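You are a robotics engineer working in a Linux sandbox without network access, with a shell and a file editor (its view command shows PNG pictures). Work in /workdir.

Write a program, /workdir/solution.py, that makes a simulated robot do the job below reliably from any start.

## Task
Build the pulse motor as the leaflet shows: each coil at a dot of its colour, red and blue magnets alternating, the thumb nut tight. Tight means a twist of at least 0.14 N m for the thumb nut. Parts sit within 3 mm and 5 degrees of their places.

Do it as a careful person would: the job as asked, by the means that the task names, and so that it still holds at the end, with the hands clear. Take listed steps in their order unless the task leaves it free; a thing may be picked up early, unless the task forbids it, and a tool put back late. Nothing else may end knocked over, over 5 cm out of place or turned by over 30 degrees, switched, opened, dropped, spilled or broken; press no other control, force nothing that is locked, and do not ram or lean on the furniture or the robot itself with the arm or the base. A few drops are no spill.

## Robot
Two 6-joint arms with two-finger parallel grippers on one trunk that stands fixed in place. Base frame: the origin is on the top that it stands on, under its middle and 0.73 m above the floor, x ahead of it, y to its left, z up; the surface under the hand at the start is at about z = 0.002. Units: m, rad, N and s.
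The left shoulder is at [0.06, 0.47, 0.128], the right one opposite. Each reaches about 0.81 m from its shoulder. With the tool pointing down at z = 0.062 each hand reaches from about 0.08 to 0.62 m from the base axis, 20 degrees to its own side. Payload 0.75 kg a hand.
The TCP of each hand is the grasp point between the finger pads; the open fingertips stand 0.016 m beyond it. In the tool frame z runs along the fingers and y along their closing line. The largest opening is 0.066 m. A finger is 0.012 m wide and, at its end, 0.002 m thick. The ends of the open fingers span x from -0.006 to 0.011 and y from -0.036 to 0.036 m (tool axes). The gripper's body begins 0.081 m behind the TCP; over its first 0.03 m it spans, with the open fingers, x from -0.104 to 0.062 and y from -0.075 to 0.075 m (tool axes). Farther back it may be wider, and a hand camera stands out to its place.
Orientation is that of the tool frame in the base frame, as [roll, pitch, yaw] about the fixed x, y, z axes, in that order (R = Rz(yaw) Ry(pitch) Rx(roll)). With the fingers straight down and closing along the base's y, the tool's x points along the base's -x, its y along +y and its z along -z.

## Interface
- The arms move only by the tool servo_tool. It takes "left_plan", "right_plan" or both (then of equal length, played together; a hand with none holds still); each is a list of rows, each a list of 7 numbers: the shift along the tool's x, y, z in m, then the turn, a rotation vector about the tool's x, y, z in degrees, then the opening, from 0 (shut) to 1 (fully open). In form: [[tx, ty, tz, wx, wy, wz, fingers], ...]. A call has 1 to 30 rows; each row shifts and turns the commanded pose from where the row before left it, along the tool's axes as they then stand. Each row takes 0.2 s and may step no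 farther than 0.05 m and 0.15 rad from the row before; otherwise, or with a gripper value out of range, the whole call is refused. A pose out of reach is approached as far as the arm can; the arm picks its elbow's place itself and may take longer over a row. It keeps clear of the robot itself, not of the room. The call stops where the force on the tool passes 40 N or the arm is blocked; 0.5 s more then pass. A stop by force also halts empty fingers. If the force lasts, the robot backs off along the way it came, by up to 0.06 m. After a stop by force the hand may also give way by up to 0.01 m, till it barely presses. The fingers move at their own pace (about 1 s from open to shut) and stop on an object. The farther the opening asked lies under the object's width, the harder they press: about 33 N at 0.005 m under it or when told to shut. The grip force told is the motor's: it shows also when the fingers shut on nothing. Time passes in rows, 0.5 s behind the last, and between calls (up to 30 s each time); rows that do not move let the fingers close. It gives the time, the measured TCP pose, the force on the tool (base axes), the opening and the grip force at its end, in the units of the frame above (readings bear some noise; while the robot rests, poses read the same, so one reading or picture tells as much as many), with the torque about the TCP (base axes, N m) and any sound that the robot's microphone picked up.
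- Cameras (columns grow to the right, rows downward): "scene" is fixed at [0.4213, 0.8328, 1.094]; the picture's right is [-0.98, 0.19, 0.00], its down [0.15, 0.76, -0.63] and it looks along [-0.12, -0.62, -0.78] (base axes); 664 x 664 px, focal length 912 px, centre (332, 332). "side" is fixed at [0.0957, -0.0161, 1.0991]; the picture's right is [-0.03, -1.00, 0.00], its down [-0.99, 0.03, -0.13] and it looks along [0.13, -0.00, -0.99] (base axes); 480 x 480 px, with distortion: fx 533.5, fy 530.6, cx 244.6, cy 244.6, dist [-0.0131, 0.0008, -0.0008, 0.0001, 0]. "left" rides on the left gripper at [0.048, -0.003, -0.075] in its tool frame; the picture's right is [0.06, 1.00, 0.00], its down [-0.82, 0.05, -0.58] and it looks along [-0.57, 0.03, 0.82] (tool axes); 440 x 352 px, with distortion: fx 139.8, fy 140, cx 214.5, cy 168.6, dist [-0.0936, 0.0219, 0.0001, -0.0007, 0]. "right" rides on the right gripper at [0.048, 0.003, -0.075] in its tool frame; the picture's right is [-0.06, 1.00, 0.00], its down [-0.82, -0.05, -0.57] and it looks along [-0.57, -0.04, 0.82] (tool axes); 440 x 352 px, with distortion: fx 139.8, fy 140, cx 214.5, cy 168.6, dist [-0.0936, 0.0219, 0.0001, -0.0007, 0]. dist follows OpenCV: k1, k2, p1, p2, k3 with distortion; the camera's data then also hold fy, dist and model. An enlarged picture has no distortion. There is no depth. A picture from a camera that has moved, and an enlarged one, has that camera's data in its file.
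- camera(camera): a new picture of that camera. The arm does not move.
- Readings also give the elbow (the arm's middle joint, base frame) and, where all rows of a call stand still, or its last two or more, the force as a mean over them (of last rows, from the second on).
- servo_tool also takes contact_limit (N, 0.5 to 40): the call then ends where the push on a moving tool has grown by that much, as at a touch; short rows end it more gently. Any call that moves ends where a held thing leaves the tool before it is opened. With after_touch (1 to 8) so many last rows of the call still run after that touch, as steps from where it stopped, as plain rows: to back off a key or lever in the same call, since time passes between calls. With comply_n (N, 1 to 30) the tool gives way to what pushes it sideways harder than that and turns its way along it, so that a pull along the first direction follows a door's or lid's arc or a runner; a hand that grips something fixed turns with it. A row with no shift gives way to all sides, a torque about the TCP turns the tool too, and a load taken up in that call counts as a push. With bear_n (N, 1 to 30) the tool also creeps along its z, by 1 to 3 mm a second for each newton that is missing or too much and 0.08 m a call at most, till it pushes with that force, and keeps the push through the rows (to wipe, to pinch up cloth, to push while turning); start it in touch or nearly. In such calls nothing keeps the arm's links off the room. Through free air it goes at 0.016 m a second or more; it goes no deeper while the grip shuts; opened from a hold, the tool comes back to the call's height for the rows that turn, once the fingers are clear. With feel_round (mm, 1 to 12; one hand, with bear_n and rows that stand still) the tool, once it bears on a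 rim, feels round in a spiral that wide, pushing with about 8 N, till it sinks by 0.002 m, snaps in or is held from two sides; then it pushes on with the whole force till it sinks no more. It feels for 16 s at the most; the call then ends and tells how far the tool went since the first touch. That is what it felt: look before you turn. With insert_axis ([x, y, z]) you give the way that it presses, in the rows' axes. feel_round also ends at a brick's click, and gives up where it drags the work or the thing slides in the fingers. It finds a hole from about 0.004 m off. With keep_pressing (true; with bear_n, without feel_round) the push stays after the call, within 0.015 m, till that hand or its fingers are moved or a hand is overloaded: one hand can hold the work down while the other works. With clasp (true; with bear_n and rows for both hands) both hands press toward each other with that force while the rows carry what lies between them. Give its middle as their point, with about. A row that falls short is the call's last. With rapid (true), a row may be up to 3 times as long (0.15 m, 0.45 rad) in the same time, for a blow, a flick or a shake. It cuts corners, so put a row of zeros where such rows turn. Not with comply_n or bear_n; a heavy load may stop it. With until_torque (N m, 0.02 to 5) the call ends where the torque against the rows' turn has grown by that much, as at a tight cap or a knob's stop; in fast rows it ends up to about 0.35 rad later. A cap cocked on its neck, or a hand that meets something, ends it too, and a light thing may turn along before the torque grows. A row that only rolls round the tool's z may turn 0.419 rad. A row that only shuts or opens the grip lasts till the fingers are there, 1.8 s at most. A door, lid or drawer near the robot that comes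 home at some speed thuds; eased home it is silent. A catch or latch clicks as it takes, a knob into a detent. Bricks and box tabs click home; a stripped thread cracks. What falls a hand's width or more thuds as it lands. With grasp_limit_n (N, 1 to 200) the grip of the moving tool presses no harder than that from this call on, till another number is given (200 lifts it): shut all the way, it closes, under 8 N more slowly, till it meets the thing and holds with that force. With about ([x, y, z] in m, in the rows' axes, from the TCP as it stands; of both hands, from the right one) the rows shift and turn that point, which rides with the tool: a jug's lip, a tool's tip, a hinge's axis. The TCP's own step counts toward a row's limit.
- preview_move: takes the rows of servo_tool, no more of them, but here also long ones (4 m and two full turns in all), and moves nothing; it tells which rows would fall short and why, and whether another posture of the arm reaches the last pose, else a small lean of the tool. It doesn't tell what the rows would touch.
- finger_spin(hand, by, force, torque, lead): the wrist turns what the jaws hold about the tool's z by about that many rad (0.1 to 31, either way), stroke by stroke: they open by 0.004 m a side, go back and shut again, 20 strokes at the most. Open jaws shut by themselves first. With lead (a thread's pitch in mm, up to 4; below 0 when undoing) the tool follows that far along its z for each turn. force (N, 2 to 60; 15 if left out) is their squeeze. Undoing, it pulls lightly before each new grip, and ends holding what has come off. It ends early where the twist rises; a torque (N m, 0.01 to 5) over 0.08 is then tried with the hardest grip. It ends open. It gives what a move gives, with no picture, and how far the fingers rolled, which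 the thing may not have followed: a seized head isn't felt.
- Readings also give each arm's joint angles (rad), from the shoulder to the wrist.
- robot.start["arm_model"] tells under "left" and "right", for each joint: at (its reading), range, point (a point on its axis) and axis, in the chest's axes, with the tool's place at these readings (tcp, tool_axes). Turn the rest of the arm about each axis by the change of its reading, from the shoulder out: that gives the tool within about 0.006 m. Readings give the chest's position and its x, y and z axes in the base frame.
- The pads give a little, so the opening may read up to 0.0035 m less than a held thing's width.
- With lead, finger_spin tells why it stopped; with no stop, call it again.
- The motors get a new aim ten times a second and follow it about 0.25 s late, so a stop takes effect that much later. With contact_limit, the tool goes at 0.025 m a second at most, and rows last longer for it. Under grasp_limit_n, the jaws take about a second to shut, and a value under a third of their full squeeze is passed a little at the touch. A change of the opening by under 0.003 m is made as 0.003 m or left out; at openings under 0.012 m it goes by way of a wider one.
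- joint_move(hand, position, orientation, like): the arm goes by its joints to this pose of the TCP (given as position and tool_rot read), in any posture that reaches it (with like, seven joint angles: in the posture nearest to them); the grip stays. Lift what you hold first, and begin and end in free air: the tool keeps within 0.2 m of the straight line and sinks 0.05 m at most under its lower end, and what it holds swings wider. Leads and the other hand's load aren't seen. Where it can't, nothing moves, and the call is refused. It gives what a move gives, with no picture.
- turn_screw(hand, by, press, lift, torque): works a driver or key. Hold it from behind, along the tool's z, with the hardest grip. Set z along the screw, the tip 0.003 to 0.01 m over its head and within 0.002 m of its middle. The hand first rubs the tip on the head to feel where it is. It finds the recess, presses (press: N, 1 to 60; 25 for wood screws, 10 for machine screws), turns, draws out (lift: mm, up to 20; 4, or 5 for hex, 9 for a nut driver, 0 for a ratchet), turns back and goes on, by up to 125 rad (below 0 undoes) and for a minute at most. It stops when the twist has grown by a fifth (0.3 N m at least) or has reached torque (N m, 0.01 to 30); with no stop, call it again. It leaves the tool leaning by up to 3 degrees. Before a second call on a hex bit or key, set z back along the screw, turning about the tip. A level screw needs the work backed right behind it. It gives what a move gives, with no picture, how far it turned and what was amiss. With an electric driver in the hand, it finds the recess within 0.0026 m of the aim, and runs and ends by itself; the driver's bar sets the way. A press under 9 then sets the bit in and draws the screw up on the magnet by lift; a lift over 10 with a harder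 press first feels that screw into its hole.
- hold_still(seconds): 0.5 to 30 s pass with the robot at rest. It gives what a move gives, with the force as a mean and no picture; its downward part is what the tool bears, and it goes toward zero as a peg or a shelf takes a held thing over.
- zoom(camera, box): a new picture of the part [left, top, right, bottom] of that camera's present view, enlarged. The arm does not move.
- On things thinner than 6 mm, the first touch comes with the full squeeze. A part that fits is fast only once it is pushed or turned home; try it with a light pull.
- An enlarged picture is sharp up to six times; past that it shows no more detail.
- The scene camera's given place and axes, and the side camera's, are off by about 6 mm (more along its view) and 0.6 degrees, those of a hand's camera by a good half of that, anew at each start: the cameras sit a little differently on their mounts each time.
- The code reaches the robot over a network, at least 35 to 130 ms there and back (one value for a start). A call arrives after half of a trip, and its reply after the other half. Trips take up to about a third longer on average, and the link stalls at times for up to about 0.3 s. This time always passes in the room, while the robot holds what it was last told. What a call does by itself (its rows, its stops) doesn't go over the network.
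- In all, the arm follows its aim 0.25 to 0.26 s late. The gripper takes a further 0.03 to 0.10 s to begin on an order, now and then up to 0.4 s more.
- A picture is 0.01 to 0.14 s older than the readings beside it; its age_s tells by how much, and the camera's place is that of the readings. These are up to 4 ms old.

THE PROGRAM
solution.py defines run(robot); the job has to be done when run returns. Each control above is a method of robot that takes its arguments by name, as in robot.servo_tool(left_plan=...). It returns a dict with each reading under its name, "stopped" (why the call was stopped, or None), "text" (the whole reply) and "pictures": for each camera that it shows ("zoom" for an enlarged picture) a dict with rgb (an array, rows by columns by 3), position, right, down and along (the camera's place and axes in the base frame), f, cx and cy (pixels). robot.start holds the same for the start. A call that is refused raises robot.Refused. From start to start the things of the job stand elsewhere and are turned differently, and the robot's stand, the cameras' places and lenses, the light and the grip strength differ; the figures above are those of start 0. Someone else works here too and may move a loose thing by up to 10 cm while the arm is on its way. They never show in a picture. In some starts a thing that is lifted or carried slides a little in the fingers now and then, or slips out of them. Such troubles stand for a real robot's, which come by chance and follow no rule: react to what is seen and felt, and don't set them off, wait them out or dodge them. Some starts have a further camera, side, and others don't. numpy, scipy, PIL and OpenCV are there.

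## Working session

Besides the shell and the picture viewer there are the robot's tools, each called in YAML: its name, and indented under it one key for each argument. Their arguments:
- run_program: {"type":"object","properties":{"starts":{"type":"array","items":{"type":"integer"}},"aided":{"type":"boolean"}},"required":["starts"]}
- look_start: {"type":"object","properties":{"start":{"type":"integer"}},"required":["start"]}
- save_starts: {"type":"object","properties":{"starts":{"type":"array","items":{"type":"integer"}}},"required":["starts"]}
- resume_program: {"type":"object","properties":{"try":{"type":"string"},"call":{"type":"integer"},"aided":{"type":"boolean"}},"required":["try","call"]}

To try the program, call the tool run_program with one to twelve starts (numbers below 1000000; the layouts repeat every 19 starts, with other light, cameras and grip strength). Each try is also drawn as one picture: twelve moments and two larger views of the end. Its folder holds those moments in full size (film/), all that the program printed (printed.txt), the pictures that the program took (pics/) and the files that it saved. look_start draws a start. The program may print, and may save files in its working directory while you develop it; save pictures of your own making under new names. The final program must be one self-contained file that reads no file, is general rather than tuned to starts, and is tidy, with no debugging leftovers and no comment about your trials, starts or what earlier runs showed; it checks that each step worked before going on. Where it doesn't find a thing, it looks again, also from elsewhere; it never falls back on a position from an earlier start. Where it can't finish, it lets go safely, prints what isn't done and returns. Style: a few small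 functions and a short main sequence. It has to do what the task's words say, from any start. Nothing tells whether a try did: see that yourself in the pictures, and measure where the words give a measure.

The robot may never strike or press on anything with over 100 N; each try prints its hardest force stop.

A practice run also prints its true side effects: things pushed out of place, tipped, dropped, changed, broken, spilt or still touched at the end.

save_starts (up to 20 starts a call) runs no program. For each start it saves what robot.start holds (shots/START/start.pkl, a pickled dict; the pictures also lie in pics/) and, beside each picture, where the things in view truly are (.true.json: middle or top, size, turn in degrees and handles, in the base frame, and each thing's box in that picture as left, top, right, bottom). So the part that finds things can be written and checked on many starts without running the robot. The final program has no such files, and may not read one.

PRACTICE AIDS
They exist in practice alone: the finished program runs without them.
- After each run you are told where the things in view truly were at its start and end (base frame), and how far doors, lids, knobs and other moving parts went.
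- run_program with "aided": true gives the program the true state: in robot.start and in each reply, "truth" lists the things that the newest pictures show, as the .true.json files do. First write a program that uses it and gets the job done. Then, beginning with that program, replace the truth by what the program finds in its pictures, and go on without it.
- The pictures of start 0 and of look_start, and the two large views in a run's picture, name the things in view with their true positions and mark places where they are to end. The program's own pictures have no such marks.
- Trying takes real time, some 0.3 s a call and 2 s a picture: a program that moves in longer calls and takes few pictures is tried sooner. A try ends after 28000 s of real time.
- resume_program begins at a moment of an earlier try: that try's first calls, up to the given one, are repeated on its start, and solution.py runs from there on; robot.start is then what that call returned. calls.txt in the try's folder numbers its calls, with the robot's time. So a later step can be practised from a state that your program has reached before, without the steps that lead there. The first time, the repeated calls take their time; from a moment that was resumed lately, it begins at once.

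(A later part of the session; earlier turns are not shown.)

```bash
cd /workdir && cat src/g_hands.py
```

```text
# ---------------------------------------------------------------- choosing holds

LEANS = [0, -0.2, 0.2, -0.4, 0.4, -0.6, 0.6, -0.75, 0.75, -0.9, 0.9]


@dataclass
class Plan:
    """A part's way in one hand: to a stop on the table, or without one to its seat."""
    cost: float = np.inf
    part: Thing = None
    arm: Arm = None
    held: np.ndarray = None
    stop: np.ndarray = None

    def __lt__(self, other):
        return self.cost < other.cost


def hold(shape, lean, tips):
    """The pose of a part in the tool's frame: between the pads, the nut on the axis that the wrist turns about."""
    centre = up(PAD[2]) if shape is NUT else pose(PAD)
    return centre @ about_y(np.pi - lean) @ up(-tips - 6 * abs(np.sin(lean)) - PAD[2] * abs(np.cos(lean)))


def best_turn(bench, arm, part, T, held, rise):
    """The cost and the pose of a part at T when it is turned about its axis as suits the hand best."""
    options = []
    for turned in (T @ about_z(angle) for angle in TURNS):
        tool = turned @ inv(held)
        if abs(tool[2, 1]) < 0.2 and apply(tool, PALM)[:, 2].min() > 10:
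            leeway = min(arm.leeway(tool), arm.leeway(up(rise) @ tool))
            cost = 4 * max(0, 0.2 - leeway) + 8 * (leeway < 0) + 0.05 * abs(arm.inverse(tool) - arm.joints)[5]
            options += [(cost + abs(tool[2, 1]) + 1 + tool[2, 2], turned, tool)] * int(leeway > -0.1)
    if not options:
        return np.inf, T
    points = hand(part.shape.width(held) + 10, sweep=3)
    room = bench.clearance(np.array([apply(tool, points) for _, _, tool in options]), part)
    cramp = np.where(room > -2.5, 5 / (1 + np.clip(room, 0, 12)) - 8 * np.minimum(room, 0), np.inf)
    costs = [option[0] for option in options] + cramp
    return costs.min(), options[costs.argmin()][1]


def plan_move(bench, part, start, goal, rise, holds):
    """The cheapest plan that brings a part from one pose to another in one of these holds."""
    best = Plan()
    for held in holds:
        for arm in bench.arms:
            cost = 3 * (np.pi - tilt(held)) + 0.1 * (arm not in bench.out)
            for T, height in ((start, 35), (goal, rise)):
                if cost < best.cost:
                    cost += best_turn(bench, arm, part, T, held, height)[0]
            best = min(best, Plan(cost, part, arm, held))
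    return best


def plan_fit(bench, part, start, seat):
    holds = [hold(part.shape, lean, part.shape.grip[1]) for lean in ([0] if part.shape is NUT else LEANS)]
    return plan_move(bench, part, start, bench.seat_pose(seat), seat.mouth + 14, holds)


def plan_stop(bench, part, start, stop):
    """A plan to set a part on the table; where it is hemmed in, it is taken by its upper edge or by its ends."""
    shape = part.shape
    leans = LEANS if tilt(stop) < 1 else [side * lean for lean in (0.7, 0.9, 1.2, 1.57) for side in (1, -1)]
    holds = [hold(shape, lean, min(shape.grip[1], 4)) for lean in leans]
    holds += [held @ shape.flip for held in holds if tilt(stop) > 1]
    plan = plan_move(bench, part, start, stop, 35, holds)
    if plan.cost > 11:
        by_ends = [pose(PAD, (np.pi / 2, 0, 0)) @ pose((0, out * shape.radius, -shape.height / 2)) for out in (0.5, 1)]
        by_edge = [up(min(5, shape.height - 8)) @ held for held in holds]
        plan = min(plan, plan_move(bench, part, start, stop, 35, by_edge + by_ends))
    return replace(plan, stop=stop)


def stops(bench, part):
    """Poses on the table, standing and then lying, with room for the fingers and where both hands reach best."""
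    grid = np.mgrid[120:481:30, -240:241:30, 1:2].reshape(3, -1).T
    grid = grid[bench.clearance(grid[:, None] + (0, 0, 10), part) > part.shape.radius + 22]
    places = tiles_near(np.array([200, 0]), grid)[:30]
    return [pose(place) for place in places] + [part.shape.resting(place, np.pi / 2, heading)
                                                for place in places[::3] for heading in TURNS[::6]]


def plan_relay(bench, part, seat):
    """For a part that no hand can bring to its seat in one go: a plan to stand it, or else lay it, on the table."""
    plans = [Plan()]
    for stop in stops(bench, part):
        lying, upright = tilt(stop) > 1, pose((*Thing(part.shape, stop).middle[:2], 1))
        if sum((tilt(plan.stop) > 1) == lying for plan in plans[1:]) < 4 and min(plans).cost > 12 * lying:
            plan = plan_stop(bench, part, part.pose, stop)
            if plan.arm:
                rest = plan_stop(bench, part, stop, upright) if lying else plan_fit(bench, part, stop, seat)
                plans += [replace(plan, cost=plan.cost + rest.cost + 3 * lying)] if rest.arm else []
    return min(plans)


# ---------------------------------------------------------------- taking and placing parts

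def holds_on(arm):
    return arm.load is not None and arm.gap > arm.load.shape.width(arm.load.pose) - 6


def check_load(arm):
    """Measures how the part lies between the fingers."""
    shape, guess = arm.load.shape, arm.carried().pose
    if not holds_on(arm):
        raise Trouble(f"the {shape.name} is not in the hand")
    view = arm.look(around(guess, min(shape.radius, 22) + 7, -9, shape.height + 4))
    guesses = [arm.tool() @ pose(PAD) @ pose((0, 0, slide), (0, swing, 0)) @ inv(pose(PAD)) @ arm.load.pose
               for slide in (0, -4, 4, 8) for swing in ((0, -0.1, 0.1, -0.2, 0.2) if shape is ROTOR else (0, -0.3, 0.3))]
    T, quality = best_fit(view, shape, guesses, 6, (3, 3, 3, 0.1, 0.1, 0.1))
    if quality < 0.5:
        raise Trouble(f"the {shape.name} does not show in the hand")
    print('  load', twist(inv(pose(PAD)) @ inv(arm.tool()) @ T @ inv(arm.load.pose) @ pose(PAD)) * [1, 1, 1, 57, 57, 57], round(arm.gap, 1))  #D
    arm.load.pose = inv(arm.tool()) @ T


def reach(bench, arm, part, held):
    """Looks at a part from close above and brings the open fingers down beside it; gives the tool's pose there."""
    held = held @ inv(best_turn(bench, arm, part, part.pose, held, 35)[1]) @ part.pose
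    width = part.shape.width(held)
    room = bench.clearance(apply(part.pose @ inv(held), hand(width + 10)), part)
    arm.opening = width + float(np.clip(10 + 2 * room, 6, 12))
    bench.travel(arm, up(38 - part.shape.grip[1]) @ part.pose @ inv(held))
    bench.loose.remove(part)
    T = measure(arm, part.shape, heights(part.pose), 9, past=bench.motor)
    if T is None or tilt(inv(part.pose) @ T) > 0.35:
        raise Trouble(f"the {part.shape.name} is not where it was")
    print('  seen', twist(inv(part.pose) @ T) * [1, 1, 1, 57, 57, 57], T[:3, 3])  #D
    part.pose = steadied(T, 0.04)
    grasp = part.pose @ inv(held)
    grasp = up(max(0, part.low + 2 - apply(grasp, hand(arm.opening))[:, 2].min())) @ grasp
    arm.move(up(1.5) @ grasp, 8)
    if arm.settle(PAD, apply(grasp, PAD)) > 4:
        raise Trouble(f"the fingers do not get down beside the {part.shape.name}")
    print('  at', apply(inv(grasp) @ arm.tool(), PAD) - PAD)  #D
    return grasp


def height_over(arm, goal):
    return (arm.carried().pose - goal)[2, 3]


def sink(arm, goal, height):
    """Eases the held part down over the goal, pressing lightly at most; gives whether it got below that height."""
    behind = 0
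    while height_over(arm, goal) > height and behind < (15 if arm.push < 10 else 6):
        before = height_over(arm, goal)
        arm.nudge(arm.load.pose[:3, 3], goal[:3, 3] + (0, 0, before - 3))
        behind = max(0, behind + 2.4 - (before - height_over(arm, goal)))
        print('   sink', apply(arm.tool(), arm.load.pose[:3, 3]) - goal[:3, 3], arm.reply[arm.side + '_wrist_force'])  #D
    return height_over(arm, goal) <= height


def hover(bench, arm, T, height):
    """Holds the part at a height over a pose; gives that pose, turned as the part is."""
    cost, goal = best_turn(bench, arm, arm.load, T, arm.load.pose, height)
    if cost == np.inf:
        raise Trouble(f"the {arm.load.shape.name} cannot get there in this hold")
    bench.travel(arm, up(height) @ goal @ inv(arm.load.pose))
    return goal


def release(bench, arm, part, room):
    """Opens the hand by that much, draws it up and notes where the part then is."""
    grasp, arm.load = arm.tool(), None
    arm.fingers(part.shape.width(inv(grasp) @ part.pose) + room)
    arm.move(up(35) @ grasp, 12)
    T = measure(arm, part.shape, heights(part.pose), 6)
    if T is None:
        raise Trouble(f"the {part.shape.name} has not stayed where it was put")
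    print('  placed', twist(inv(part.pose) @ T) * [1, 1, 1, 57, 57, 57], 'tilt %.1f' % np.degrees(tilt(T)))  #D
    part.pose = steadied(T, 0.04)
    bench.loose.append(part)


def lower(bench, arm, goal):
    """Stands the held part down at a pose just below it."""
    arm.move(up(3) @ goal @ inv(arm.load.pose), 6)
    sink(arm, goal, -4)
    release(bench, arm, arm.carried(), 14)


def take(bench, plan):
    """Grasps a part and lifts it a little; puts it back if it slides too far in the fingers."""
    arm, part, grasp = plan.arm, plan.part, reach(bench, plan.arm, plan.part, plan.held)
    arm.fingers(0)
    if arm.gap > part.shape.width(plan.held) + 1.5:
        arm.fingers(arm.gap + 6)
        raise Trouble(f"the fingers have caught something besides the {part.shape.name}")
    arm.load = Thing(part.shape, inv(grasp) @ part.pose)
    arm.move(up(15) @ grasp, 8)
    check_load(arm)
    if norm(apply(grasp, arm.load.middle) - part.middle) > 6:
        lower(bench, arm, part.pose)
        raise Trouble(f"the {part.shape.name} slid in the fingers")


def set_down(bench, arm, stop):
    goal = hover(bench, arm, stop, 25)
    with suppress(Trouble):
        check_load(arm)
    lower(bench, arm, goal)


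def present(bench, arm, seat):
    """Holds the part just over the mouth of its seat; gives the pose in which it is to end."""
    sight(bench, arm)
    goal, host = hover(bench, arm, bench.seat_pose(seat), seat.mouth + 14), bench.motor[-1]
    if seat.shape is NUT:
        back = -STROKE - arm.wound()
        arm.roll(back)
        goal = goal @ about_z(-back)
    T = measure(arm, host.shape, [host.pose], 4, least=0.35)
    print('  again', None if T is None else twist(inv(host.pose) @ T) * [1, 1, 1, 57, 57, 57], None if T is None else apply(T, seat.place) - goal[:3, 3])  #D
    if T is None or norm((apply(T, seat.place) - goal[:3, 3])[:2]) > 4:
        raise Trouble(f"the {host.shape.name} has moved")
    goal[:3, 3] = apply(up(-seat.mouth) @ T @ up(seat.mouth), seat.place)
    check_load(arm)
    arm.move(up(seat.mouth + 3) @ goal @ inv(arm.load.pose), 3)
    return goal


def put(bench, arm, seat):
    """Slides the held part home and lets go of it."""
    goal = present(bench, arm, seat)
    if not sink(arm, goal, seat.mouth - 5):
        raise Trouble(f"the {seat.shape.name} does not slide on")
    arm.move(up(-2) @ goal @ inv(arm.load.pose), 6)
    if not sink(arm, goal, 1.5) and height_over(arm, goal) > 4:
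        raise Trouble(f"the {seat.shape.name} does not go home")
    release(bench, arm, arm.carried(), 10 if any(seat.place[:2]) else 18)


# ---------------------------------------------------------------- the thumb nut

STROKE = 2.85                              # half a stroke of the wrist
SNUG, TIGHT, WELL_TIGHT = 0.08, 0.2, 0.23  # twists in N m, with a margin for the friction in the wrist


def start_nut(bench, arm, seat):
    """Sets the held nut on the shaft, gives it a first turn and lets go of it."""
    goal = present(bench, arm, seat)
    arm.settle(arm.load.pose[:3, 3], apply(goal, (0, 0, seat.mouth + 3)))
    if not sink(arm, goal, seat.mouth - 0.5) and height_over(arm, goal) > seat.mouth + 3:
        raise Trouble("the thumb nut does not get down to the thread")
    nut, arm.load = arm.carried(), None
    arm.roll(2 * STROKE, 0.2, until_torque=SNUG)
    arm.move(arm.tool())
    release(bench, arm, nut, 14)


def regrip(arm, nut, held):
    """Winds the open hand back and shuts it on the nut; gives the torque that the wrist's own friction showed."""
    arm.fingers(NUT.grip[0] + 14)
    arm.roll(-STROKE - 0.05 - arm.wound())
    nut.pose = measure(arm, NUT, heights(level(nut.pose)), 6)
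    if nut.pose is None:
        raise Trouble("the thumb nut is not where it was")
    grasp = level(arm.tool() @ held)
    grasp[:3, 3] = nut.pose[:3, 3]
    arm.move(grasp @ inv(held))
    arm.settle(held[:3, 3], nut.pose[:3, 3], 0.7)
    print('  grip off', apply(inv(arm.tool()), nut.pose[:3, 3]) - held[:3, 3], [(t['centre'][:2], t.get('turn_deg', t.get('yaw'))) for t in arm.robot.__dict__.get('truth', []) if t['name'] == 'stator base'])  #D
    arm.roll(0.05)
    friction = arm.torque
    arm.fingers(0)
    arm.nudge(PAD, apply(up(-4) @ arm.tool(), PAD))  # else the thread would lift the base
    return friction


def wrench(arm, friction):
    """Twists the held nut on in small steps till it is well tight or the fingers slip; gives the twist reached."""
    readings, reached = [friction], 0
    while reached < WELL_TIGHT and len(readings) < 18:
        arm.roll(0.03)
        readings.append(arm.torque)
        reached = max(reached, np.mean(readings[-2:]) - friction)
    print('  twist', np.array(readings[1:]) - friction, 'gap %.1f' % arm.gap)  #D
    print(f"The thumb nut has taken a twist of {reached:.2f} N m.")
    return reached


def tighten(bench, nut, seat):
    """Runs the nut down in strokes, then twists it tight from behind the pads, where the fingers slip least."""
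    plan, frictions, snug, tips = plan_fit(bench, nut, level(nut.pose), seat), [], False, -6.5
    if not plan.arm:
        raise Trouble("no hand can get at the thumb nut")
    arm = plan.arm
    reach(bench, arm, nut, plan.held)
    for _ in range(14):
        frictions.append(regrip(arm, nut, hold(NUT, 0, tips) if snug else plan.held))
        height, on_hub = (nut.pose - bench.seat_pose(seat))[2, 3], arm.gap > NUT.grip[0]
        print('  nut', apply(inv(bench.seat_pose(seat)), nut.pose[:3, 3]), 'tilt %.1f' % np.degrees(tilt(nut.pose)), 'friction', frictions[-1], 'gap %.1f' % arm.gap, arm.reply[arm.side + '_grasp_force'], 'in tool', apply(inv(arm.tool()), nut.pose[:3, 3]), 'call', arm.robot.n)  #D
        if snug:
            if not on_hub and height < 4 and wrench(arm, np.mean(frictions)) > TIGHT:
                return release(bench, arm, nut, 14)
            tips += 2 if on_hub else -1
        if not on_hub:
            snug = not arm.roll(STROKE - arm.wound(), 0.4 if height > 4.5 else 0.1, until_torque=SNUG)
    raise Trouble("the thumb nut does not get tight")
```

```bash
cd /workdir && cat src/h_main.py hooks.py
```

```text
# ---------------------------------------------------------------- the job

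def sits(bench, part, seat):
    """Whether a part is on its seat; the nut may be anywhere along the thread."""
    x, y, z = (part.pose - bench.seat_pose(seat))[:3, 3]
    print('  sits', np.array([x, y, z])) if np.hypot(x, y) < 20 else None  #D
    return np.hypot(x, y) < 6 and -5 < z < (14 if part.shape is NUT else 4) and tilt(part.pose) < 0.2


def advance(bench):
    """Takes one step toward filling the next seat; gives whether it is filled."""
    seat, arm = bench.to_do[0], next((arm for arm in bench.arms if arm.load), None)
    if arm is None:
        if bench.lacks(seat.shape):
            hunt(bench, seat.shape)
        for part in bench.parts(seat.shape):
            if sits(bench, part, seat):
                if seat.shape is NUT:
                    tighten(bench, part, seat)
                bench.tick_off(part)
                save_state(bench, bench.arms[0].robot, 's%d' % len(bench.done))  #D
                return True
        arm = fetch(bench, seat)
    if arm.load:
        (start_nut if seat.shape is NUT else put)(bench, arm, seat)
    return False


def fetch(bench, seat):
    """Takes a part for the seat, and sets it down again if it needs another hold; gives the arm used."""
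    on_motor = [part for part in bench.parts(seat.shape) if part.low > PLATE - 4]
    parts = on_motor or bench.parts(seat.shape)
    plan = min([plan_fit(bench, part, part.pose, seat) for part in parts], default=Plan())
    if plan.cost > 7:
        plan = min([plan] + [plan_relay(bench, part, seat) for part in parts])
    if not plan.arm:
        bench.loose = [thing for thing in bench.loose if thing not in parts]
        raise Trouble(f"no {seat.shape.name} is to be seen where a hand can get at it")
    print(seat.shape.name, 'cost %.1f' % plan.cost, plan.arm.side, 'lean %.0f' % (180 - np.degrees(tilt(plan.held))), None if plan.stop is None else plan.stop[:3, 2:].T.ravel(), 'call', plan.arm.robot.n)  #D
    take(bench, plan)
    if plan.stop is not None:
        set_down(bench, plan.arm, plan.stop)
    return plan.arm


def recover(bench, let_go):
    """After a mishap: lifts the hands clear and, if asked to let go, sets what they still hold on the table."""
    for arm in bench.out:
        arm.fingers(arm.opening)
        if not holds_on(arm):
            arm.load = None
            arm.fingers(arm.opening or arm.gap + 14)
        arm.move(up(max(0, CRUISE - apply(arm.tool(), arm.body())[:, 2].min())) @ arm.tool(), 12)
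        if arm.load and let_go:
            places = stops(bench, arm.load)
            costs = [best_turn(bench, arm, arm.load, T, arm.load.pose, 25)[0] + 5 * tilt(T) for T in places]
            set_down(bench, arm, places[np.argmin(costs)])


def persist(bench, step):
    """Repeats a step till it is done, recovering from mishaps on the way; gives whether it got done."""
    mishaps, upset = 0, False
    for _ in range(20):
        try:
            if upset:
                recover(bench, let_go=mishaps % 3 == 0)
            upset = False
            if step(bench):
                return True
        except (Trouble, ValueError, cv2.error) as trouble:
            print(f"Mishap: {trouble}.")
            print('   at call', bench.arms[0].robot.n); bench.arms[0].robot.camera(camera='scene'); save_state(bench, bench.arms[0].robot, 't%d' % bench.arms[0].robot.n)  #D
            mishaps, upset = mishaps + 1, True
            if mishaps == 8:
                break
    return False


def withdraw(bench):
    recover(bench, let_go=True)
    bench.park()
    return True


def run(robot):
    bench = Bench(robot)
    going = persist(bench, get_bearings)
    save_state(bench, robot, 's0')  #D
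    while going and bench.to_do:
        going = persist(bench, advance)
    persist(bench, withdraw)
    print(f"Not done: {', '.join(seat.shape.name for seat in bench.to_do)}." if bench.to_do else "The motor is built.")

# ======== development hooks
import pickle, time, traceback, io, builtins
from PIL import Image
np.set_printoptions(precision=2, suppress=True, linewidth=200)
LOG = []
TEXT = io.StringIO()
def print(*a, **k):
    builtins.print(*a, file=TEXT)
    if str(a[0]).startswith(('Mishap', 'Not done', 'The motor', 'Traceback', 'calls')): builtins.print(*[str(x)[-400:] for x in a])
_View = View.__init__
def _vinit(self, picture, camera, screens=()):
    _View(self, picture, camera, screens)
    b = io.BytesIO(); Image.fromarray(picture['rgb']).save(b, 'PNG', compress_level=3)
    self.entry = dict(png=b.getvalue(), f=picture['f'], cx=picture['cx'], cy=picture['cy'], camera=camera, screens=screens, fits=[])
    self.number = len(LOG); LOG.append(self.entry)
View.__init__ = _vinit
def _note(view, shape, guess, T, q):
    view.entry['fits'].append((dict(vars(shape)), guess, T, q))
    print('   [pic %d %s q %.2f c %.2f]' % (view.number, shape.name, q, colour_share(view, shape, T, np.zeros((1, 3)))[0]))
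View.note = _note
class Spy:
    def __init__(s, robot): s._r = robot; s.n = 0; s.last = robot.start; s.real = 0
    def __getattr__(s, name):
        f = getattr(s._r, name)
        if name in ('start', 'Refused'): return f
        def g(**k):
            t = time.time(); r = f(**k); s.n += 1; s.real += time.time() - t
            if 't' in r: s.last = r
            if r.get('truth'): s.truth = r['truth']
            text = [l for l in r['text'].split('\n') if l and not l.startswith(('left', 'right', 'chest', 't:'))]
            if name not in ('zoom', 'camera') and text: print('   <%d %s %s>' % (s.n, name, ' | '.join(text)[:600]))
            F = max([norm(r.get(side + '_wrist_force', [0])) for side in ('left', 'right')])
            if F > 25: print('   FORCE', s.n, r['left_wrist_force'], r['right_wrist_force'])
            return r
        return g
def dev_run(robot, main):
    spy = Spy(robot); t = time.time()
    try: main(spy)
    except Exception: print(traceback.format_exc())
    finally:
        print('calls', spy.n, 'pics', len(LOG), 'sim t', spy.last.get('t'), 'real', round(time.time() - t), 'in calls', round(spy.real))
        pickle.dump(LOG, open('log.pkl', 'wb')); open('log.txt', 'w').write(TEXT.getvalue())

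def save_state(bench, robot, name):
    print('STATE', name, robot.n, robot.last.get('t'))
    A = [{k: (v if k != 'load' or v is None else (v.shape.name, v.pose)) for k, v in vars(a).items() if k not in ('robot', 'reply')} for a in bench.arms]
    for a, x in zip(bench.arms, A): x['reply'] = {k: v for k, v in a.reply.items() if k != 'pictures'}; x['lens'] = dict(a.lens, rgb=np.zeros(a.lens['rgb'].shape[:2] + (0,)))
    f = lambda L: [(dict(vars(t.shape)), t.pose) for t in L]
    pickle.dump((A, f(bench.fixed), f(bench.loose), f(bench.motor), [a.side for a in bench.out], len(bench.done)), open(name + '.pkl', 'wb'))
def load_state(robot, data, done=None):
    A, fixed, loose, motor, out, *n = pickle.loads(data); done = n[0] if n else done
    N = {s.name: s for s in [seat.shape for seat in SEATS] + [LEAFLET, STANDS]}
    bench = Bench.__new__(Bench); bench.arms = []
    for x in A:
        a = Arm.__new__(Arm); vars(a).update(x); a.robot = robot
        if a.load: a.load = Thing(N[a.load[0]], a.load[1])
        bench.arms.append(a)
    bench.fixed, bench.loose = [[Thing(N[d['name']], T) for d, T in L] for L in (fixed, loose)]
    bench.motor = [Thing((Wheel if d['name'] == 'rotor' else Shape)(**d), T) for d, T in motor]; bench.out = [a for a in bench.arms if a.side in out]
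    if done is None: done = 14 - len(bench.loose)
    bench.to_do = SEATS[done:]; bench.done = [(bench.motor[i > 7], SEATS[i]) for i in range(done)]
    bench.asides = cycle([(0, 0), (35, 20), (-35, 20), (0, -40)])
    return bench
_run = run
def run(robot): dev_run(robot, _run)
```

```bash
cd /workdir && cat src/f_find.py
```

```text
# ---------------------------------------------------------------- finding things

COLUMNS = (550, 400, 240, 80)
TILES = [np.array([x, y, 0]) for i, y in enumerate((-80, -240, -400, 80, 240, 400)) for x in COLUMNS[::(-1) ** i]]
CLEAR, DOUBTFUL = 0.72, 0.55  # shares of a shape's edges that show in a picture
OTHER_KIT = 370               # beyond this y lie another kit's parts


@dataclass(eq=False)
class Find(Thing):
    quality: float
    view: View


def picture_of(arm, shape, T, margin, past=()):
    ends = 3 + margin * np.sin(tilt(T))
    points = around(T, shape.radius + margin, -ends, min(shape.height, 40) + ends)
    return arm.look(points, [arm.carried()] if arm.load else past)


def measure(arm, shape, guesses, span, spread=USUAL_SPREAD, least=0.5, past=()):
    """The pose of a shape near one of the guesses, from a close picture; None if it is not there."""
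    T, quality = best_fit(picture_of(arm, shape, guesses[0], span + 3, past), shape, guesses, span, spread)
    return T if quality > least else None


def heights(T):
    return [up(z) @ T for z in (0, -4, 4)]


def headings(shape, T):
    return [T @ about_z(angle) for angle in np.arange(0, shape.repeat or 0.01, 0.07)]


def attitudes(shape, place):
    """The poses in which a part that has fallen may rest on a place."""
    slopes = [0.25] if shape is ROTOR else np.pi / 6 * np.arange(1, 7 if shape is NUT else 4)
    counts = [1 + 2 * int(3 + 4.5 * np.sin(slope)) for slope in slopes]
    return [pose(place)] + [shape.resting(place, slope, 2 * np.pi * i / count)
                            for slope, count in zip(slopes, counts) for i in range(count)]


def in_line(view, places, others):
    """Which of the places show at the same spot of the picture as one of the others."""
    rays = np.reshape(others, (-1, 3)) - view.camera[:3, 3]
    return (norm(np.cross(places[..., None, :] - view.camera[:3, 3], rays), axis=-1) < 12 * norm(rays, axis=1)).any(-1)


def candidates(view, shape, guesses, known):
    """For each of a few new spots of the picture that look like the shape, the poses that it may have there."""
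    hits = np.reshape(search(view, shape, guesses, 90), (-1, 4, 4))
    middles = hits[:, :3] @ (0, 0, shape.height / 2, 1)
    left = ~in_line(view, middles, known)
    for _ in range(4):
        if left.any():
            group = left & in_line(view, middles, middles[left][0])
            left &= ~group
            T, quality = max([refine(view, shape, hit, (3, 3, 8, *[0.05 + 0.1 * tilt(hit)] * 3), (4, 3, 2, 2))
                              for hit in hits[group][:12]], key=lambda fit: fit[1])
            if quality > 0.5:
                yield [T, *hits[group][:12]]


def spot(bench, arm, view, shape, guesses):
    """The new things of a shape in the picture of a tile, each with how clear it is at a closer look."""
    finds = []
    for poses in candidates(view, shape, guesses, bench.known(shape)):
        close = picture_of(arm, shape, poses[0], 7, bench.motor if shape.grip else ())
        T, quality = best_fit(close, shape, poses, 4)
        if quality > (0.82 if T[1, 3] > OTHER_KIT else DOUBTFUL) and colour_share(close, shape, T)[0] > 0.3:
            finds.append(Find(shape, T if shape.repeat else steadied(T, 0.2), quality, view))
    return finds


def view_tile(bench, tile):
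    arm = bench.nearest_arm(tile)
    bench.overlook(arm, tile, 280)
    return arm, arm.look(around(pose(tile), 135, 0, 20))


def tiles_near(place, tiles=TILES):
    return sorted(tiles, key=lambda tile: norm(tile[:2] - place[:2]))


def admit(bench, finds, least, fallen):
    """Notes the finds that are clearer than that as loose parts, the clearest first; gives the other finds."""
    for find in sorted(finds, key=lambda find: -find.quality):
        at_motor = fallen and min(thing.distance(find.middle) for thing in bench.motor) < 25
        rests = -7 < find.low < (100 if at_motor else 14) and bench.clearance(find.middle[None]) > -8
        wanted = bench.lacks(find.shape) and not in_line(find.view, find.middle, bench.known(find.shape))
        print('  found', find.shape.name, find.middle, 'q %.2f' % find.quality, 'tilt %.0f' % np.degrees(tilt(find.pose)), 'low %.1f' % find.low, 'room %.1f' % bench.clearance(find.middle[None]), rests, wanted) if find.quality > least else None  #D
        if find.quality > least and rests and wanted:
            if not fallen or tell_ends(bench, find) > (0.5 if at_motor else CLEAR):
                bench.loose.append(Thing(find.shape, find.pose))
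    return [find for find in finds if find.quality <= least]


def survey(bench, shapes, tiles, fallen=False):
    """Looks over tile after tile till none of these shapes is lacking; doubtful finds count only at the end."""
    finds = []
    for tile in tiles:
        lacking = [shape for shape in dict.fromkeys(shapes) if bench.lacks(shape)]
        if lacking and bench.clearance(around(pose(tile), 90, 0, 0)[:, None]).max() > 0:
            arm, view = view_tile(bench, tile)
            at_motor = fallen and norm(tile[:2] - bench.motor[0].pose[:2, 3]) < 110
            places = [tile + (0, 0, z) for z in ((1, 18, 44, 70, 88) if at_motor else [1])]
            for shape in sorted(lacking, key=lambda shape: -shape.radius):
                poses = [T for place in places for T in (attitudes(shape, place) if fallen else [pose(place)])]
                finds += spot(bench, arm, view, shape, [guess for T in poses for guess in headings(shape, T)])
                finds = admit(bench, finds, CLEAR, fallen)
    admit(bench, finds, DOUBTFUL, fallen)


def tell_ends(bench, part):
    """Looks at an end of a part, which is bare metal at the foot of a magnet or the nut; gives how clear it is."""
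    arm, shape = bench.nearest_arm(part.middle), part.shape
    bench.overlook(arm, part.middle, 190, part.pose[:3, 2])
    view = picture_of(arm, shape, part.pose, 9, bench.motor)
    ways = sorted([part.pose, part.pose @ shape.flip], key=lambda T: T[:3, 2] @ (view.camera[:3, 3] - part.middle))
    foot_on, top_on = (best_fit(view, shape, heights(T) + [T @ up(-5), T @ up(5)], 6) for T in ways)
    end = view.pixels(around(top_on[0], 6, shape.height, shape.height))[None]
    bare = sample(view.has(shape.marks[0][3]), end).sum() < 0.35 * sample(view.open, end).sum()
    print('  ends foot %.2f top %.2f colour %.1f of %.1f' % (foot_on[1], top_on[1], sample(view.has(shape.marks[0][3]), end).sum(), sample(view.open, end).sum()))  #D
    T, quality = foot_on if shape in (NUT, *MAGNETS.values()) and (bare or foot_on[1] > top_on[1] + 0.1) else top_on
    part.pose = steadied(T, 0.1)
    print('  ends', part.middle, part.pose[:3, 2])  #D
    return quality


def hunt(bench, shape):
    """Looks for parts that have gone astray, on the motor too, outward from the hand and each time from elsewhere."""
    place = bench.out[0].tool()[:3, 3] * (1, 1, 0)
    sight(bench, bench.out[0])
    tiles, aside = [place, bench.motor[0].pose[:3, 3] * (1, 1, 0), *TILES], next(bench.asides)
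    survey(bench, [shape], [tile + (*aside, 0) for tile in tiles_near(place, tiles)], fallen=True)


def find_base(bench):
    for tile in tiles_near(np.mean(TILES, axis=0)):
        arm, view = view_tile(bench, tile)
        guesses = [T for z in (0, -10, 10) for T in headings(BASE, pose(tile) @ up(z))]
        for find in spot(bench, arm, view, BASE, guesses):
            return Thing(BASE, find.pose)
    raise Trouble("the base is nowhere to be seen")


def find_leaflets(bench, y):
    """The leaflet that stands along the bench's far side at about that y, as a list of one or none."""
    fits, place = [], (500, y, 0)
    for x, aside in ((410, -70), (410, 70), (370, 0)):
        arm = bench.nearest_arm((x, y + aside))
        bench.travel(arm, down((x, y + aside, 290), lean=-0.6))
        view = arm.look(np.mgrid[-100:131:230, -330:331:660, 0:151:150].reshape(3, -1).T + place)
        guesses = [pose(place, (0, 0, angle)) for angle in np.arange(-0.2, 0.2, 0.015)]
        fits.append(best_fit(view, LEAFLET, guesses, 120, (10, 10, 1, 0.003, 0.01, 0.05)))
        if fits[-1][1] > 0.8:
            break
    T, quality = max(fits, key=lambda fit: fit[1])
    return [Thing(LEAFLET, T)] if quality > 0.5 else []


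def fit_arms(arms, sightings, guess):
    """Sets the joints' offsets and the cameras' mounts so that all sightings agree on the base's pose."""
    usual = [0.02, 0.01, 0.01, 0.05, 0.05, 0.05, 2.5, 2.5, 2.5, 0.006, 0.006, 0.006]
    scale = np.r_[usual, usual, 20, 20, 1, 0.003, 0.003, 0.1]

    def misses(unknowns):
        *each, base = np.split(unknowns * scale, [12, 24])
        for arm, x in zip(arms, each):
            arm.offsets, arm.mount = x[:6], arm.drawn_mount @ pose(x[6:9], x[9:])
        to_base = inv(guess @ pose(base[:3], base[3:]))
        errors = [twist(to_base @ arm.tool(joints) @ arm.mount @ seen) for arm, joints, seen in sightings]
        return np.r_[np.ravel(np.divide(errors, [0.3, 0.3, 0.3, 0.003, 0.003, 0.002])), unknowns]

    best = least_squares(misses, 0 * scale, loss="soft_l1", ftol=1e-4).x
    return guess @ pose(*np.split((best * scale)[24:], 2)), np.sqrt(np.mean(misses(best) ** 2))


def calibrate(bench, base):
    """Shows the base to both hand cameras from all sides; gives whether all sightings agree."""
    sightings, guess = [], level(base.pose)
    guess[2, 3] = 2
    for arm in sorted(bench.arms, key=lambda arm: arm not in bench.out):
        x, y, _ = base.pose[:3, 3] - arm.shoulder
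        frame = pose((*base.pose[:2, 3], 0)) @ about_z(np.arctan2(y, x))
        for back, heading, lean in ((120, 2.7, 0), (100, 2, 0), (50, 1.1, 0), (10, 0, 0), (80, 0, -0.5),
                                    (50, -1.1, 0), (100, -2.2, 0)):
            bench.travel(arm, frame @ down((-back, 0, 140), heading, lean))
            guesses = [base.pose @ pose((0, 0, z), (0, 0, angle)) for z in (0, -7, 7) for angle in (0, -0.06, 0.06)]
            T = measure(arm, BASE, guesses, 30, (30, 30, 30, 1, 1, 1), least=0.6)
            if T is not None:
                sightings.append((arm, arm.joints, inv(arm.tool() @ arm.mount) @ T))
                base.pose, misfit = fit_arms(bench.arms, sightings, guess)
        if sum(sighting[0] is arm for sighting in sightings) < 5 or misfit > 2:
            return False
    print('misfit', misfit)  #D
    return True


def get_bearings(bench):
    """Finds the base, learns from it where the hands truly are, then finds the leaflets and the parts."""
    bench.motor = [find_base(bench)]
    if not calibrate(bench, bench.motor[0]):
        raise Trouble("the views of the base do not agree")
    bench.fixed[1:] = find_leaflets(bench, 600) + find_leaflets(bench, 0)
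    if not any(abs(leaflet.pose[1, 3]) < 300 for leaflet in bench.fixed[1:]):
        raise Trouble("the leaflet is nowhere to be seen")
    survey(bench, [seat.shape for seat in SEATS], TILES)
    for t in bench.fixed[1:] + bench.motor: print('FOUND', t.shape.name, t.pose[:3, 3], np.degrees(twist(t.pose)[3:]).round())  #D
    return True


def sight(bench, arm):
    """Measures where the motor stands now: its rotor, or its base while it has none."""
    host = bench.motor[-1]
    for distance, span, aside in [(235, 8, (0, 0))] + [(320, 110, aside) for aside in [(0, 0), *90 * circle(4)]]:
        guess = pose((*aside, 0)) @ level(host.pose)
        bench.overlook(arm, guess[:3, 3], distance - guess[2, 3])
        T = measure(arm, host.shape, headings(host.shape, guess), span, least=0.45)
        if T is not None:
            for thing in bench.motor[:-1]:
                thing.pose[:2, 3] = T[:2, 3]
            print('  host', twist(inv(host.pose) @ T) * [1, 1, 1, 57, 57, 57], T[:3, 3])  #D
            host.pose = T
            return sight(bench, arm) if span > 10 else None
    raise Trouble(f"the {host.shape.name} is nowhere to be seen")
```

```bash
cd /workdir && cat src/c_vision.py; cat t_h.py; cat t_wall.py; cat x_drop.py
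```

```text
# ---------------------------------------------------------------- measuring shapes in pictures

USUAL_SPREAD = (5, 5, 5, 0.1, 0.1, 0.1)


class View:
    """An undistorted picture with its camera's pose. Screens are the point sets of things that block it."""

    def __init__(self, picture, camera, screens=()):
        self.camera, self.f, self.tints = camera, picture["f"], {}
        self.centre = np.float32([picture["cx"], picture["cy"]]) - 0.5
        rgb = cv2.GaussianBlur(np.float32(picture["rgb"] / 255), (0, 0), 0.8)
        self.lab, self.hsv = cv2.cvtColor(rgb, cv2.COLOR_RGB2Lab), cv2.cvtColor(rgb, cv2.COLOR_RGB2HSV)
        self.hsv[..., 0] = (self.hsv[..., 0] + 30) % 360 - 30
        self.open = np.pad(np.ones(np.subtract(rgb.shape[:2], 6), np.float32), 3)
        for points in screens:
            cv2.fillConvexPoly(self.open, cv2.convexHull(np.int32(self.pixels(points))), 0)

    def pixels(self, points, shifts=None):
        """Where points show; with shifts, once for each shift of them."""
        local = apply(inv(self.camera), points)
        if shifts is not None:
            local = np.float32(local) + np.float32(shifts @ self.camera[:3, :3])[:, None]
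        return local[..., :2] * (self.f / np.maximum(local[..., 2:], 1)) + self.centre

    def has(self, colour):
        """Per pixel, whether it has that colour."""
        if colour not in self.tints:
            self.tints[colour] = self.open * np.any([((self.hsv >= low) & (self.hsv <= np.add(high, 1e-3))).all(2)
                                                     for low, high in map(COLOURS.get, colour.split(" or "))], axis=0)
        return self.tints[colour]


def sample(image, uv, border=cv2.BORDER_CONSTANT):
    return cv2.remap(image, np.float32(uv), None, cv2.INTER_LINEAR, borderMode=border) if uv.size else uv[..., 0]


def hidden(points, eye, drums):
    """Which of the points lie behind one of the upright cylinders."""
    result, ray = np.zeros(len(points), bool), eye - points + 1e-9
    for x, y, radius, foot, top in drums:
        ends = np.sort(np.clip((np.array([[foot + 0.1], [top - 0.1]]) - points[:, 2]) / ray[:, 2], 0, 1), axis=0)
        start = points[:, :2] - (x, y)
        nearest = np.clip(-(start * ray[:, :2]).sum(1) / (ray[:, :2] ** 2).sum(1), *ends)
        result |= (ends[1] > ends[0]) & (norm(start + nearest[:, None] * ray[:, :2], axis=1) < radius - 0.1)
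    return result


def outline(view, shape, T, step=1.5):
    """The edge points of a shape at pose T that face the camera: in its own frame, as pixels, and their normals."""
    eye, lines, pieces = apply(inv(T), view.camera[:3, 3]), list(shape.lines), []
    for x, y, radius, z in shape.rings:
        c, s = circle(int(18 * radius ** 0.5 / step)).T
        pieces.append(np.c_[x + radius * c, y + radius * s, z + 0 * c, -s, c, 0 * c])
    for x, y, radius, foot, top in shape.drums:
        distance = np.hypot(eye[0] - x, eye[1] - y)
        for side in (1, -1) if distance > 1.5 * radius and top - foot > 4 else ():
            angle = np.arctan2(eye[1] - y, eye[0] - x) + side * np.arccos(radius / distance)
            lines.append([(x + radius * np.cos(angle), y + radius * np.sin(angle), z) for z in (foot, top)])
    for a, b in np.array(lines, float):
        along = np.linspace(a, b, 2 + int(4 * norm(b - a) ** 0.5 / step))[1:-1]
        pieces.append(np.c_[along, 0 * along + (b - a) / norm(b - a)])
    points, tangents = np.hsplit(np.vstack(pieces), 2)
    seen = ~hidden(points, eye, shape.drums)
    points, tangents = points[seen], tangents[seen]
    uv = view.pixels(apply(T, points))
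    ahead = view.pixels(apply(T, points + 0.01 * tangents)) - uv
    return points, uv, ahead[:, ::-1] * (-1, 1) / (norm(ahead, axis=1, keepdims=True) + 1e-12)


def edge_field(lab):
    """Per pixel, the doubled direction of the colour gradient, of length near 1 on a clear edge."""
    gx, gy = cv2.Sobel(lab, -1, 1, 0) / 8, cv2.Sobel(lab, -1, 0, 1) / 8
    xx, yy, xy = (gx * gx).sum(2), (gy * gy).sum(2), (gx * gy).sum(2)
    return cv2.GaussianBlur(np.dstack([xx - yy, 2 * xy]) / (xx + yy + 9)[..., None], (0, 0), 0.7)


def colour_share(view, shape, T, shifts=np.zeros((1, 3))):
    """For each shift of the shape, the share of its visible marks that show their colour."""
    spots = np.array([mark[:3] for mark in shape.marks], float)
    facing = np.flatnonzero(~hidden(spots, apply(inv(T), view.camera[:3, 3]), shape.drums))
    uv = view.pixels(apply(T, spots), shifts)
    right, seen = np.zeros((2, len(shifts), 1))
    for i in facing:
        right += sample(view.has(shape.marks[i][3]), uv[:, i:i + 1])
        seen += sample(view.open, uv[:, i:i + 1])
    return (right / np.maximum(seen, 3))[:, 0]


def search(view, shape, guesses, span):
    """Shifts the guesses about level; gives the places where colours and edges suit the shape, the best first."""
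    step = min(0.5 + span / 40, max(1.5, span / 85))
    scale = np.clip(1.3 * norm(view.camera[:3, 3] - guesses[0][:3, 3]) / (view.f * step), 0.1, 1)
    edges = edge_field(cv2.resize(view.lab, None, fx=scale, fy=scale, interpolation=cv2.INTER_AREA))
    grid, hits = np.mgrid[-span:span:step, -span:span:step, 0:1].reshape(3, -1).T, []
    for T in guesses:
        share = colour_share(view, shape, T, grid)
        shifts, share = grid[share > min(0.35, span / 100)], share[share > min(0.35, span / 100)]
        if len(shifts):
            points, _, normals = outline(view, shape, T, 2.5)
            uv = view.pixels(apply(T, points), shifts)
            seen, doubled = sample(view.open, uv), np.c_[normals[:, 0] ** 2 - normals[:, 1] ** 2, 2 * normals.prod(1)]
            met = np.einsum("spk,pk,sp->s", sample(edges, (uv + 0.5) * scale - 0.5), np.float32(doubled), seen)
            scores = met / np.maximum(seen.sum(1), 0.6 * len(points)) * (0.5 + 0.5 * share)
            while len(scores) and scores.max() > 0.1:
                best = shifts[scores.argmax()]
                hits.append((scores.max(), pose(best) @ T))
                apart = (norm(shifts - best, axis=1) > 8) & (scores > 0.1)
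                shifts, scores = shifts[apart], scores[apart]
    return [T for _, T in sorted(hits, key=lambda hit: -hit[0])]


def nearest_edges(view, uv, normals, reach):
    """For each pixel, the edge found along its normal and how clear that is, from 0 to 1."""
    steps = np.arange(-reach - 1.5, reach + 1.6, 0.5)
    across, along = uv[:, None] + steps[:, None] * normals[:, None], normals[:, None, ::-1] * (1, -1)
    profile = sum(sample(view.lab, across + side * along, cv2.BORDER_REPLICATE) for side in (-1.5, 0, 1.5))
    slope, steps = norm(profile[:, 2:] - profile[:, :-2], axis=2) / 3, steps[2:-2]
    before, here, after = slope[:, :-2], slope[:, 1:-1], slope[:, 2:]
    peak = (here >= before) & (here > after) & (here > 1)
    best = np.arange(len(uv)), (peak * np.sqrt(here) * np.exp(-(steps / reach) ** 2)).argmax(1)
    before, here, after = before[best], here[best], after[best]
    offset = steps[best[1]] + 0.25 * np.clip((before - after) / (before - 2 * here + after - 1e-6), -1, 1)
    return uv + offset[:, None] * normals, peak[best] * here ** 2 / (here ** 2 + 9)


def refine(view, shape, guess, spread, reaches=(10, 8, 6, 4, 3, 2, 2)):
    """Fits the pose to the edges, within about spread of the guess; also gives the share of edges met."""
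    T, prior = guess, np.diag(1 / np.array([*spread[:5], spread[5] if shape.repeat else 1e-4]) ** 2)
    for reach in reaches:
        points, uv, normals = outline(view, shape, T)
        seen = sample(view.open, uv[None])[0] > 0.9
        if seen.sum() < max(25, 0.2 * len(seen)):
            return T, 0.0
        points, uv, normals = points[seen], uv[seen], normals[seen]
        edges, clear = nearest_edges(view, uv, normals, reach)
        slopes = 1e4 * np.array([((view.pixels(apply(T @ pose(e[:3], e[3:]), points)) - uv) * normals).sum(1)
                                 for e in 1e-4 * np.eye(6)])
        for _ in range(5):
            miss = ((edges - view.pixels(apply(T, points))) * normals).sum(1)
            weighted = slopes * clear / (1 + (miss / (0.35 * reach)) ** 2) ** 2
            change = np.linalg.solve(weighted @ slopes.T + prior, weighted @ miss + prior @ twist(inv(T) @ guess))
            T = T @ pose(change[:3], change[3:])
    crowding = (cdist(uv, uv) < 2 * view.f / norm(T[:3, 3] - view.camera[:3, 3])).sum(1)
    return T, np.average((abs(miss) < 1.2) & (clear > 0.2), weights=1 / crowding)


def tipped(shape, T):
    """A pose, and the same tipped a little to all sides about the shape's top."""
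    return [T @ pose((0, 0, shape.height), (x, y, 0)) @ up(-shape.height) for x, y in [(0, 0), *0.11 * circle(6)]]


def best_fit(view, shape, guesses, span, spread=USUAL_SPREAD):
    """The pose near the guesses, the first by choice, that suits the picture best, and the share of edges met."""
    def merit(fit):
        return fit[1] + 0.2 * colour_share(view, shape, fit[0])[0] - 0.02 * norm(twist(inv(guesses[0]) @ fit[0])[3:])

    def best(starts):
        return max([refine(view, shape, start, spread) for start in starts], key=merit)

    if shape.repeat:
        T, quality = best(guesses[:1] + search(view, shape, guesses, span)[:5])
    else:
        starts = search(view, shape, [T for guess in guesses for T in tipped(shape, guess)], span)
        before, (T, quality) = 0, best(guesses[:1] + starts[:10])
        while quality > before + 0.02:
            ray = T[:3, 3] - view.camera[:3, 3]
            before, (T, quality) = quality, best(tipped(shape, T) + [pose(far * ray) @ T for far in (-0.03, 0.03)])
        sunk = min(0, Thing(shape, T).low + 2) / (view.camera - T)[2, 3]
        T = pose(max(sunk, -0.55 / shape.radius) * (T - view.camera)[:3, 3]) @ T  # chamfers make it look farther
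    view.note(shape, guesses[0], T, quality)  #D
    return T, quality
from solution import *
import builtins; P = builtins.print
for f, stop in (('t465', pose((180, 0, 1))), ('t521', None)):
    b = load_state(None, open(f'runs/029_start61/{f}.pkl','rb').read())
    arm = [a for a in b.arms if a.load][0]; held = arm.load.pose
    if stop is None: stop = NUT.resting((210, 0, 1), np.pi / 2, np.pi / 3)
    P(f, held.round(2))
    for a in TURNS:
        tool = stop @ about_z(a) @ inv(held)
        lw = min(arm.leeway(tool), arm.leeway(up(25) @ tool))
        if lw > -0.3 and abs(tool[2, 1]) < .3: P('%.2f lw %.3f y %.2f palm %.1f room %.1f' % (a, lw, tool[2, 1], apply(tool, PALM)[:, 2].min(), b.clearance(apply(tool, hand(37, 3))[None], arm.load)[0]))
b = load_state(None, open(f'runs/029_start63/t127.pkl','rb').read()); arm = b.arms[0]
part = b.parts(SPACER)[0]; plan = plan_fit(b, part, part.pose, b.to_do[0])
held = plan.held @ inv(best_turn(b, arm, part, part.pose, plan.held, 35)[1]) @ part.pose
arm.play = lambda path: [P(i, arm.tool(j)[:3, 3], max(apply(arm.tool(j), arm.body()).round().tolist())) for i, j in enumerate(path)]
b.cross(arm, up(29) @ part.pose @ inv(held))
from dev import *
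seen = {}; ims = []
for d in sorted(glob.glob('runs/029_*') + glob.glob('runs/027_*')):
    n = int(d.split('start')[1])
    if n % 19 in seen: continue
    L = pickle.load(open(d + '/log.pkl', 'rb'))
    E = [e for e in L if e['fits'] and e['fits'][0][0]['name'] == 'leaflet']
    if not E: continue
    seen[n % 19] = 1
    e = E[-1]; v = V(e); T = e['fits'][0][2]
    X, Y = np.mgrid[850:400:-2, 500:-760:-2]
    uv = v.pixels(np.dstack([X, Y, 0 * X])).astype(np.float32)
    im = Image.fromarray(cv2.remap(v.rgb, uv, None, cv2.INTER_LINEAR)); dr = ImageDraw.Draw(im)
    for x in (650, 700, 750): dr.line([(0, (850 - x) / 2), (630, (850 - x) / 2)], fill=(255, 0, 0) if x == 700 else (0, 0, 255))
    for y in (-600, -700): dr.line([((500 - y) / 2, 0), ((500 - y) / 2, 300)], fill=(0, 160, 0))
    dr.text((4, 4), '%d leaflet %.0f %.0f other %.0f %.0f' % (n, T[0, 3], T[1, 3], *E[0]['fits'][0][2][:2, 3]), fill=(255, 0, 0), font_size=16); ims.append(im)
mont(ims, 'v/a.png', 3, 630)

# ---- drop injection (practice only)
_send = Arm.send; DROPPED = set(); RNG = [None]; BENCH = [None]
CHANCE = {'spacer': .5, 'coil': .15, 'rotor': .4, 'magnet': .3, 'collar': 1.2, 'nut': 1.5}
_binit = Bench.__init__
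def _b(self, robot):
    _binit(self, robot); BENCH[0] = self
    RNG[0] = np.random.default_rng(int(abs(robot.start['left_position'][0]) * 1e4) + int(time.time()))
Bench.__init__ = _b
def truth_of(robot, shape):
    return [(np.round(1000 * np.array(t['centre'])).tolist(), t['tilt']) for t in getattr(robot._r, '_none', None) or robot.__dict__.get('truth', []) if all(w in t['name'] for w in shape.name.split())]
def send(self, rows, **options):
    n = len(BENCH[0].done)
    if self.load and self.opening == 0 and len(rows) > 3 and n not in DROPPED and RNG[0].random() < CHANCE[self.load.shape.name.split()[-1]] * min(len(rows), 14) / 40:
        DROPPED.add(n); k = int(RNG[0].integers(1, len(rows)))
        rows = [r[:6] + [(self.gap + 6) / 66 if i >= k else 0] for i, r in enumerate(rows[:k + 2])]
        _send(self, rows); self.aim = None
        self.robot.hold_still(seconds=2); r = self.robot.camera(camera='scene'); a = truth_of(self.robot, self.load.shape)
        self.robot.camera(camera=self.side)
        print('INJECT', self.load.shape.name, 'at', self.tool()[:3, 3].round(), 'base', BENCH[0].motor[0].pose[:2, 3].round(), a, truth_of(self.robot, self.load.shape))
        raise Trouble('injected drop of the ' + self.load.shape.name)
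    return _send(self, rows, **options)
Arm.send = send
```

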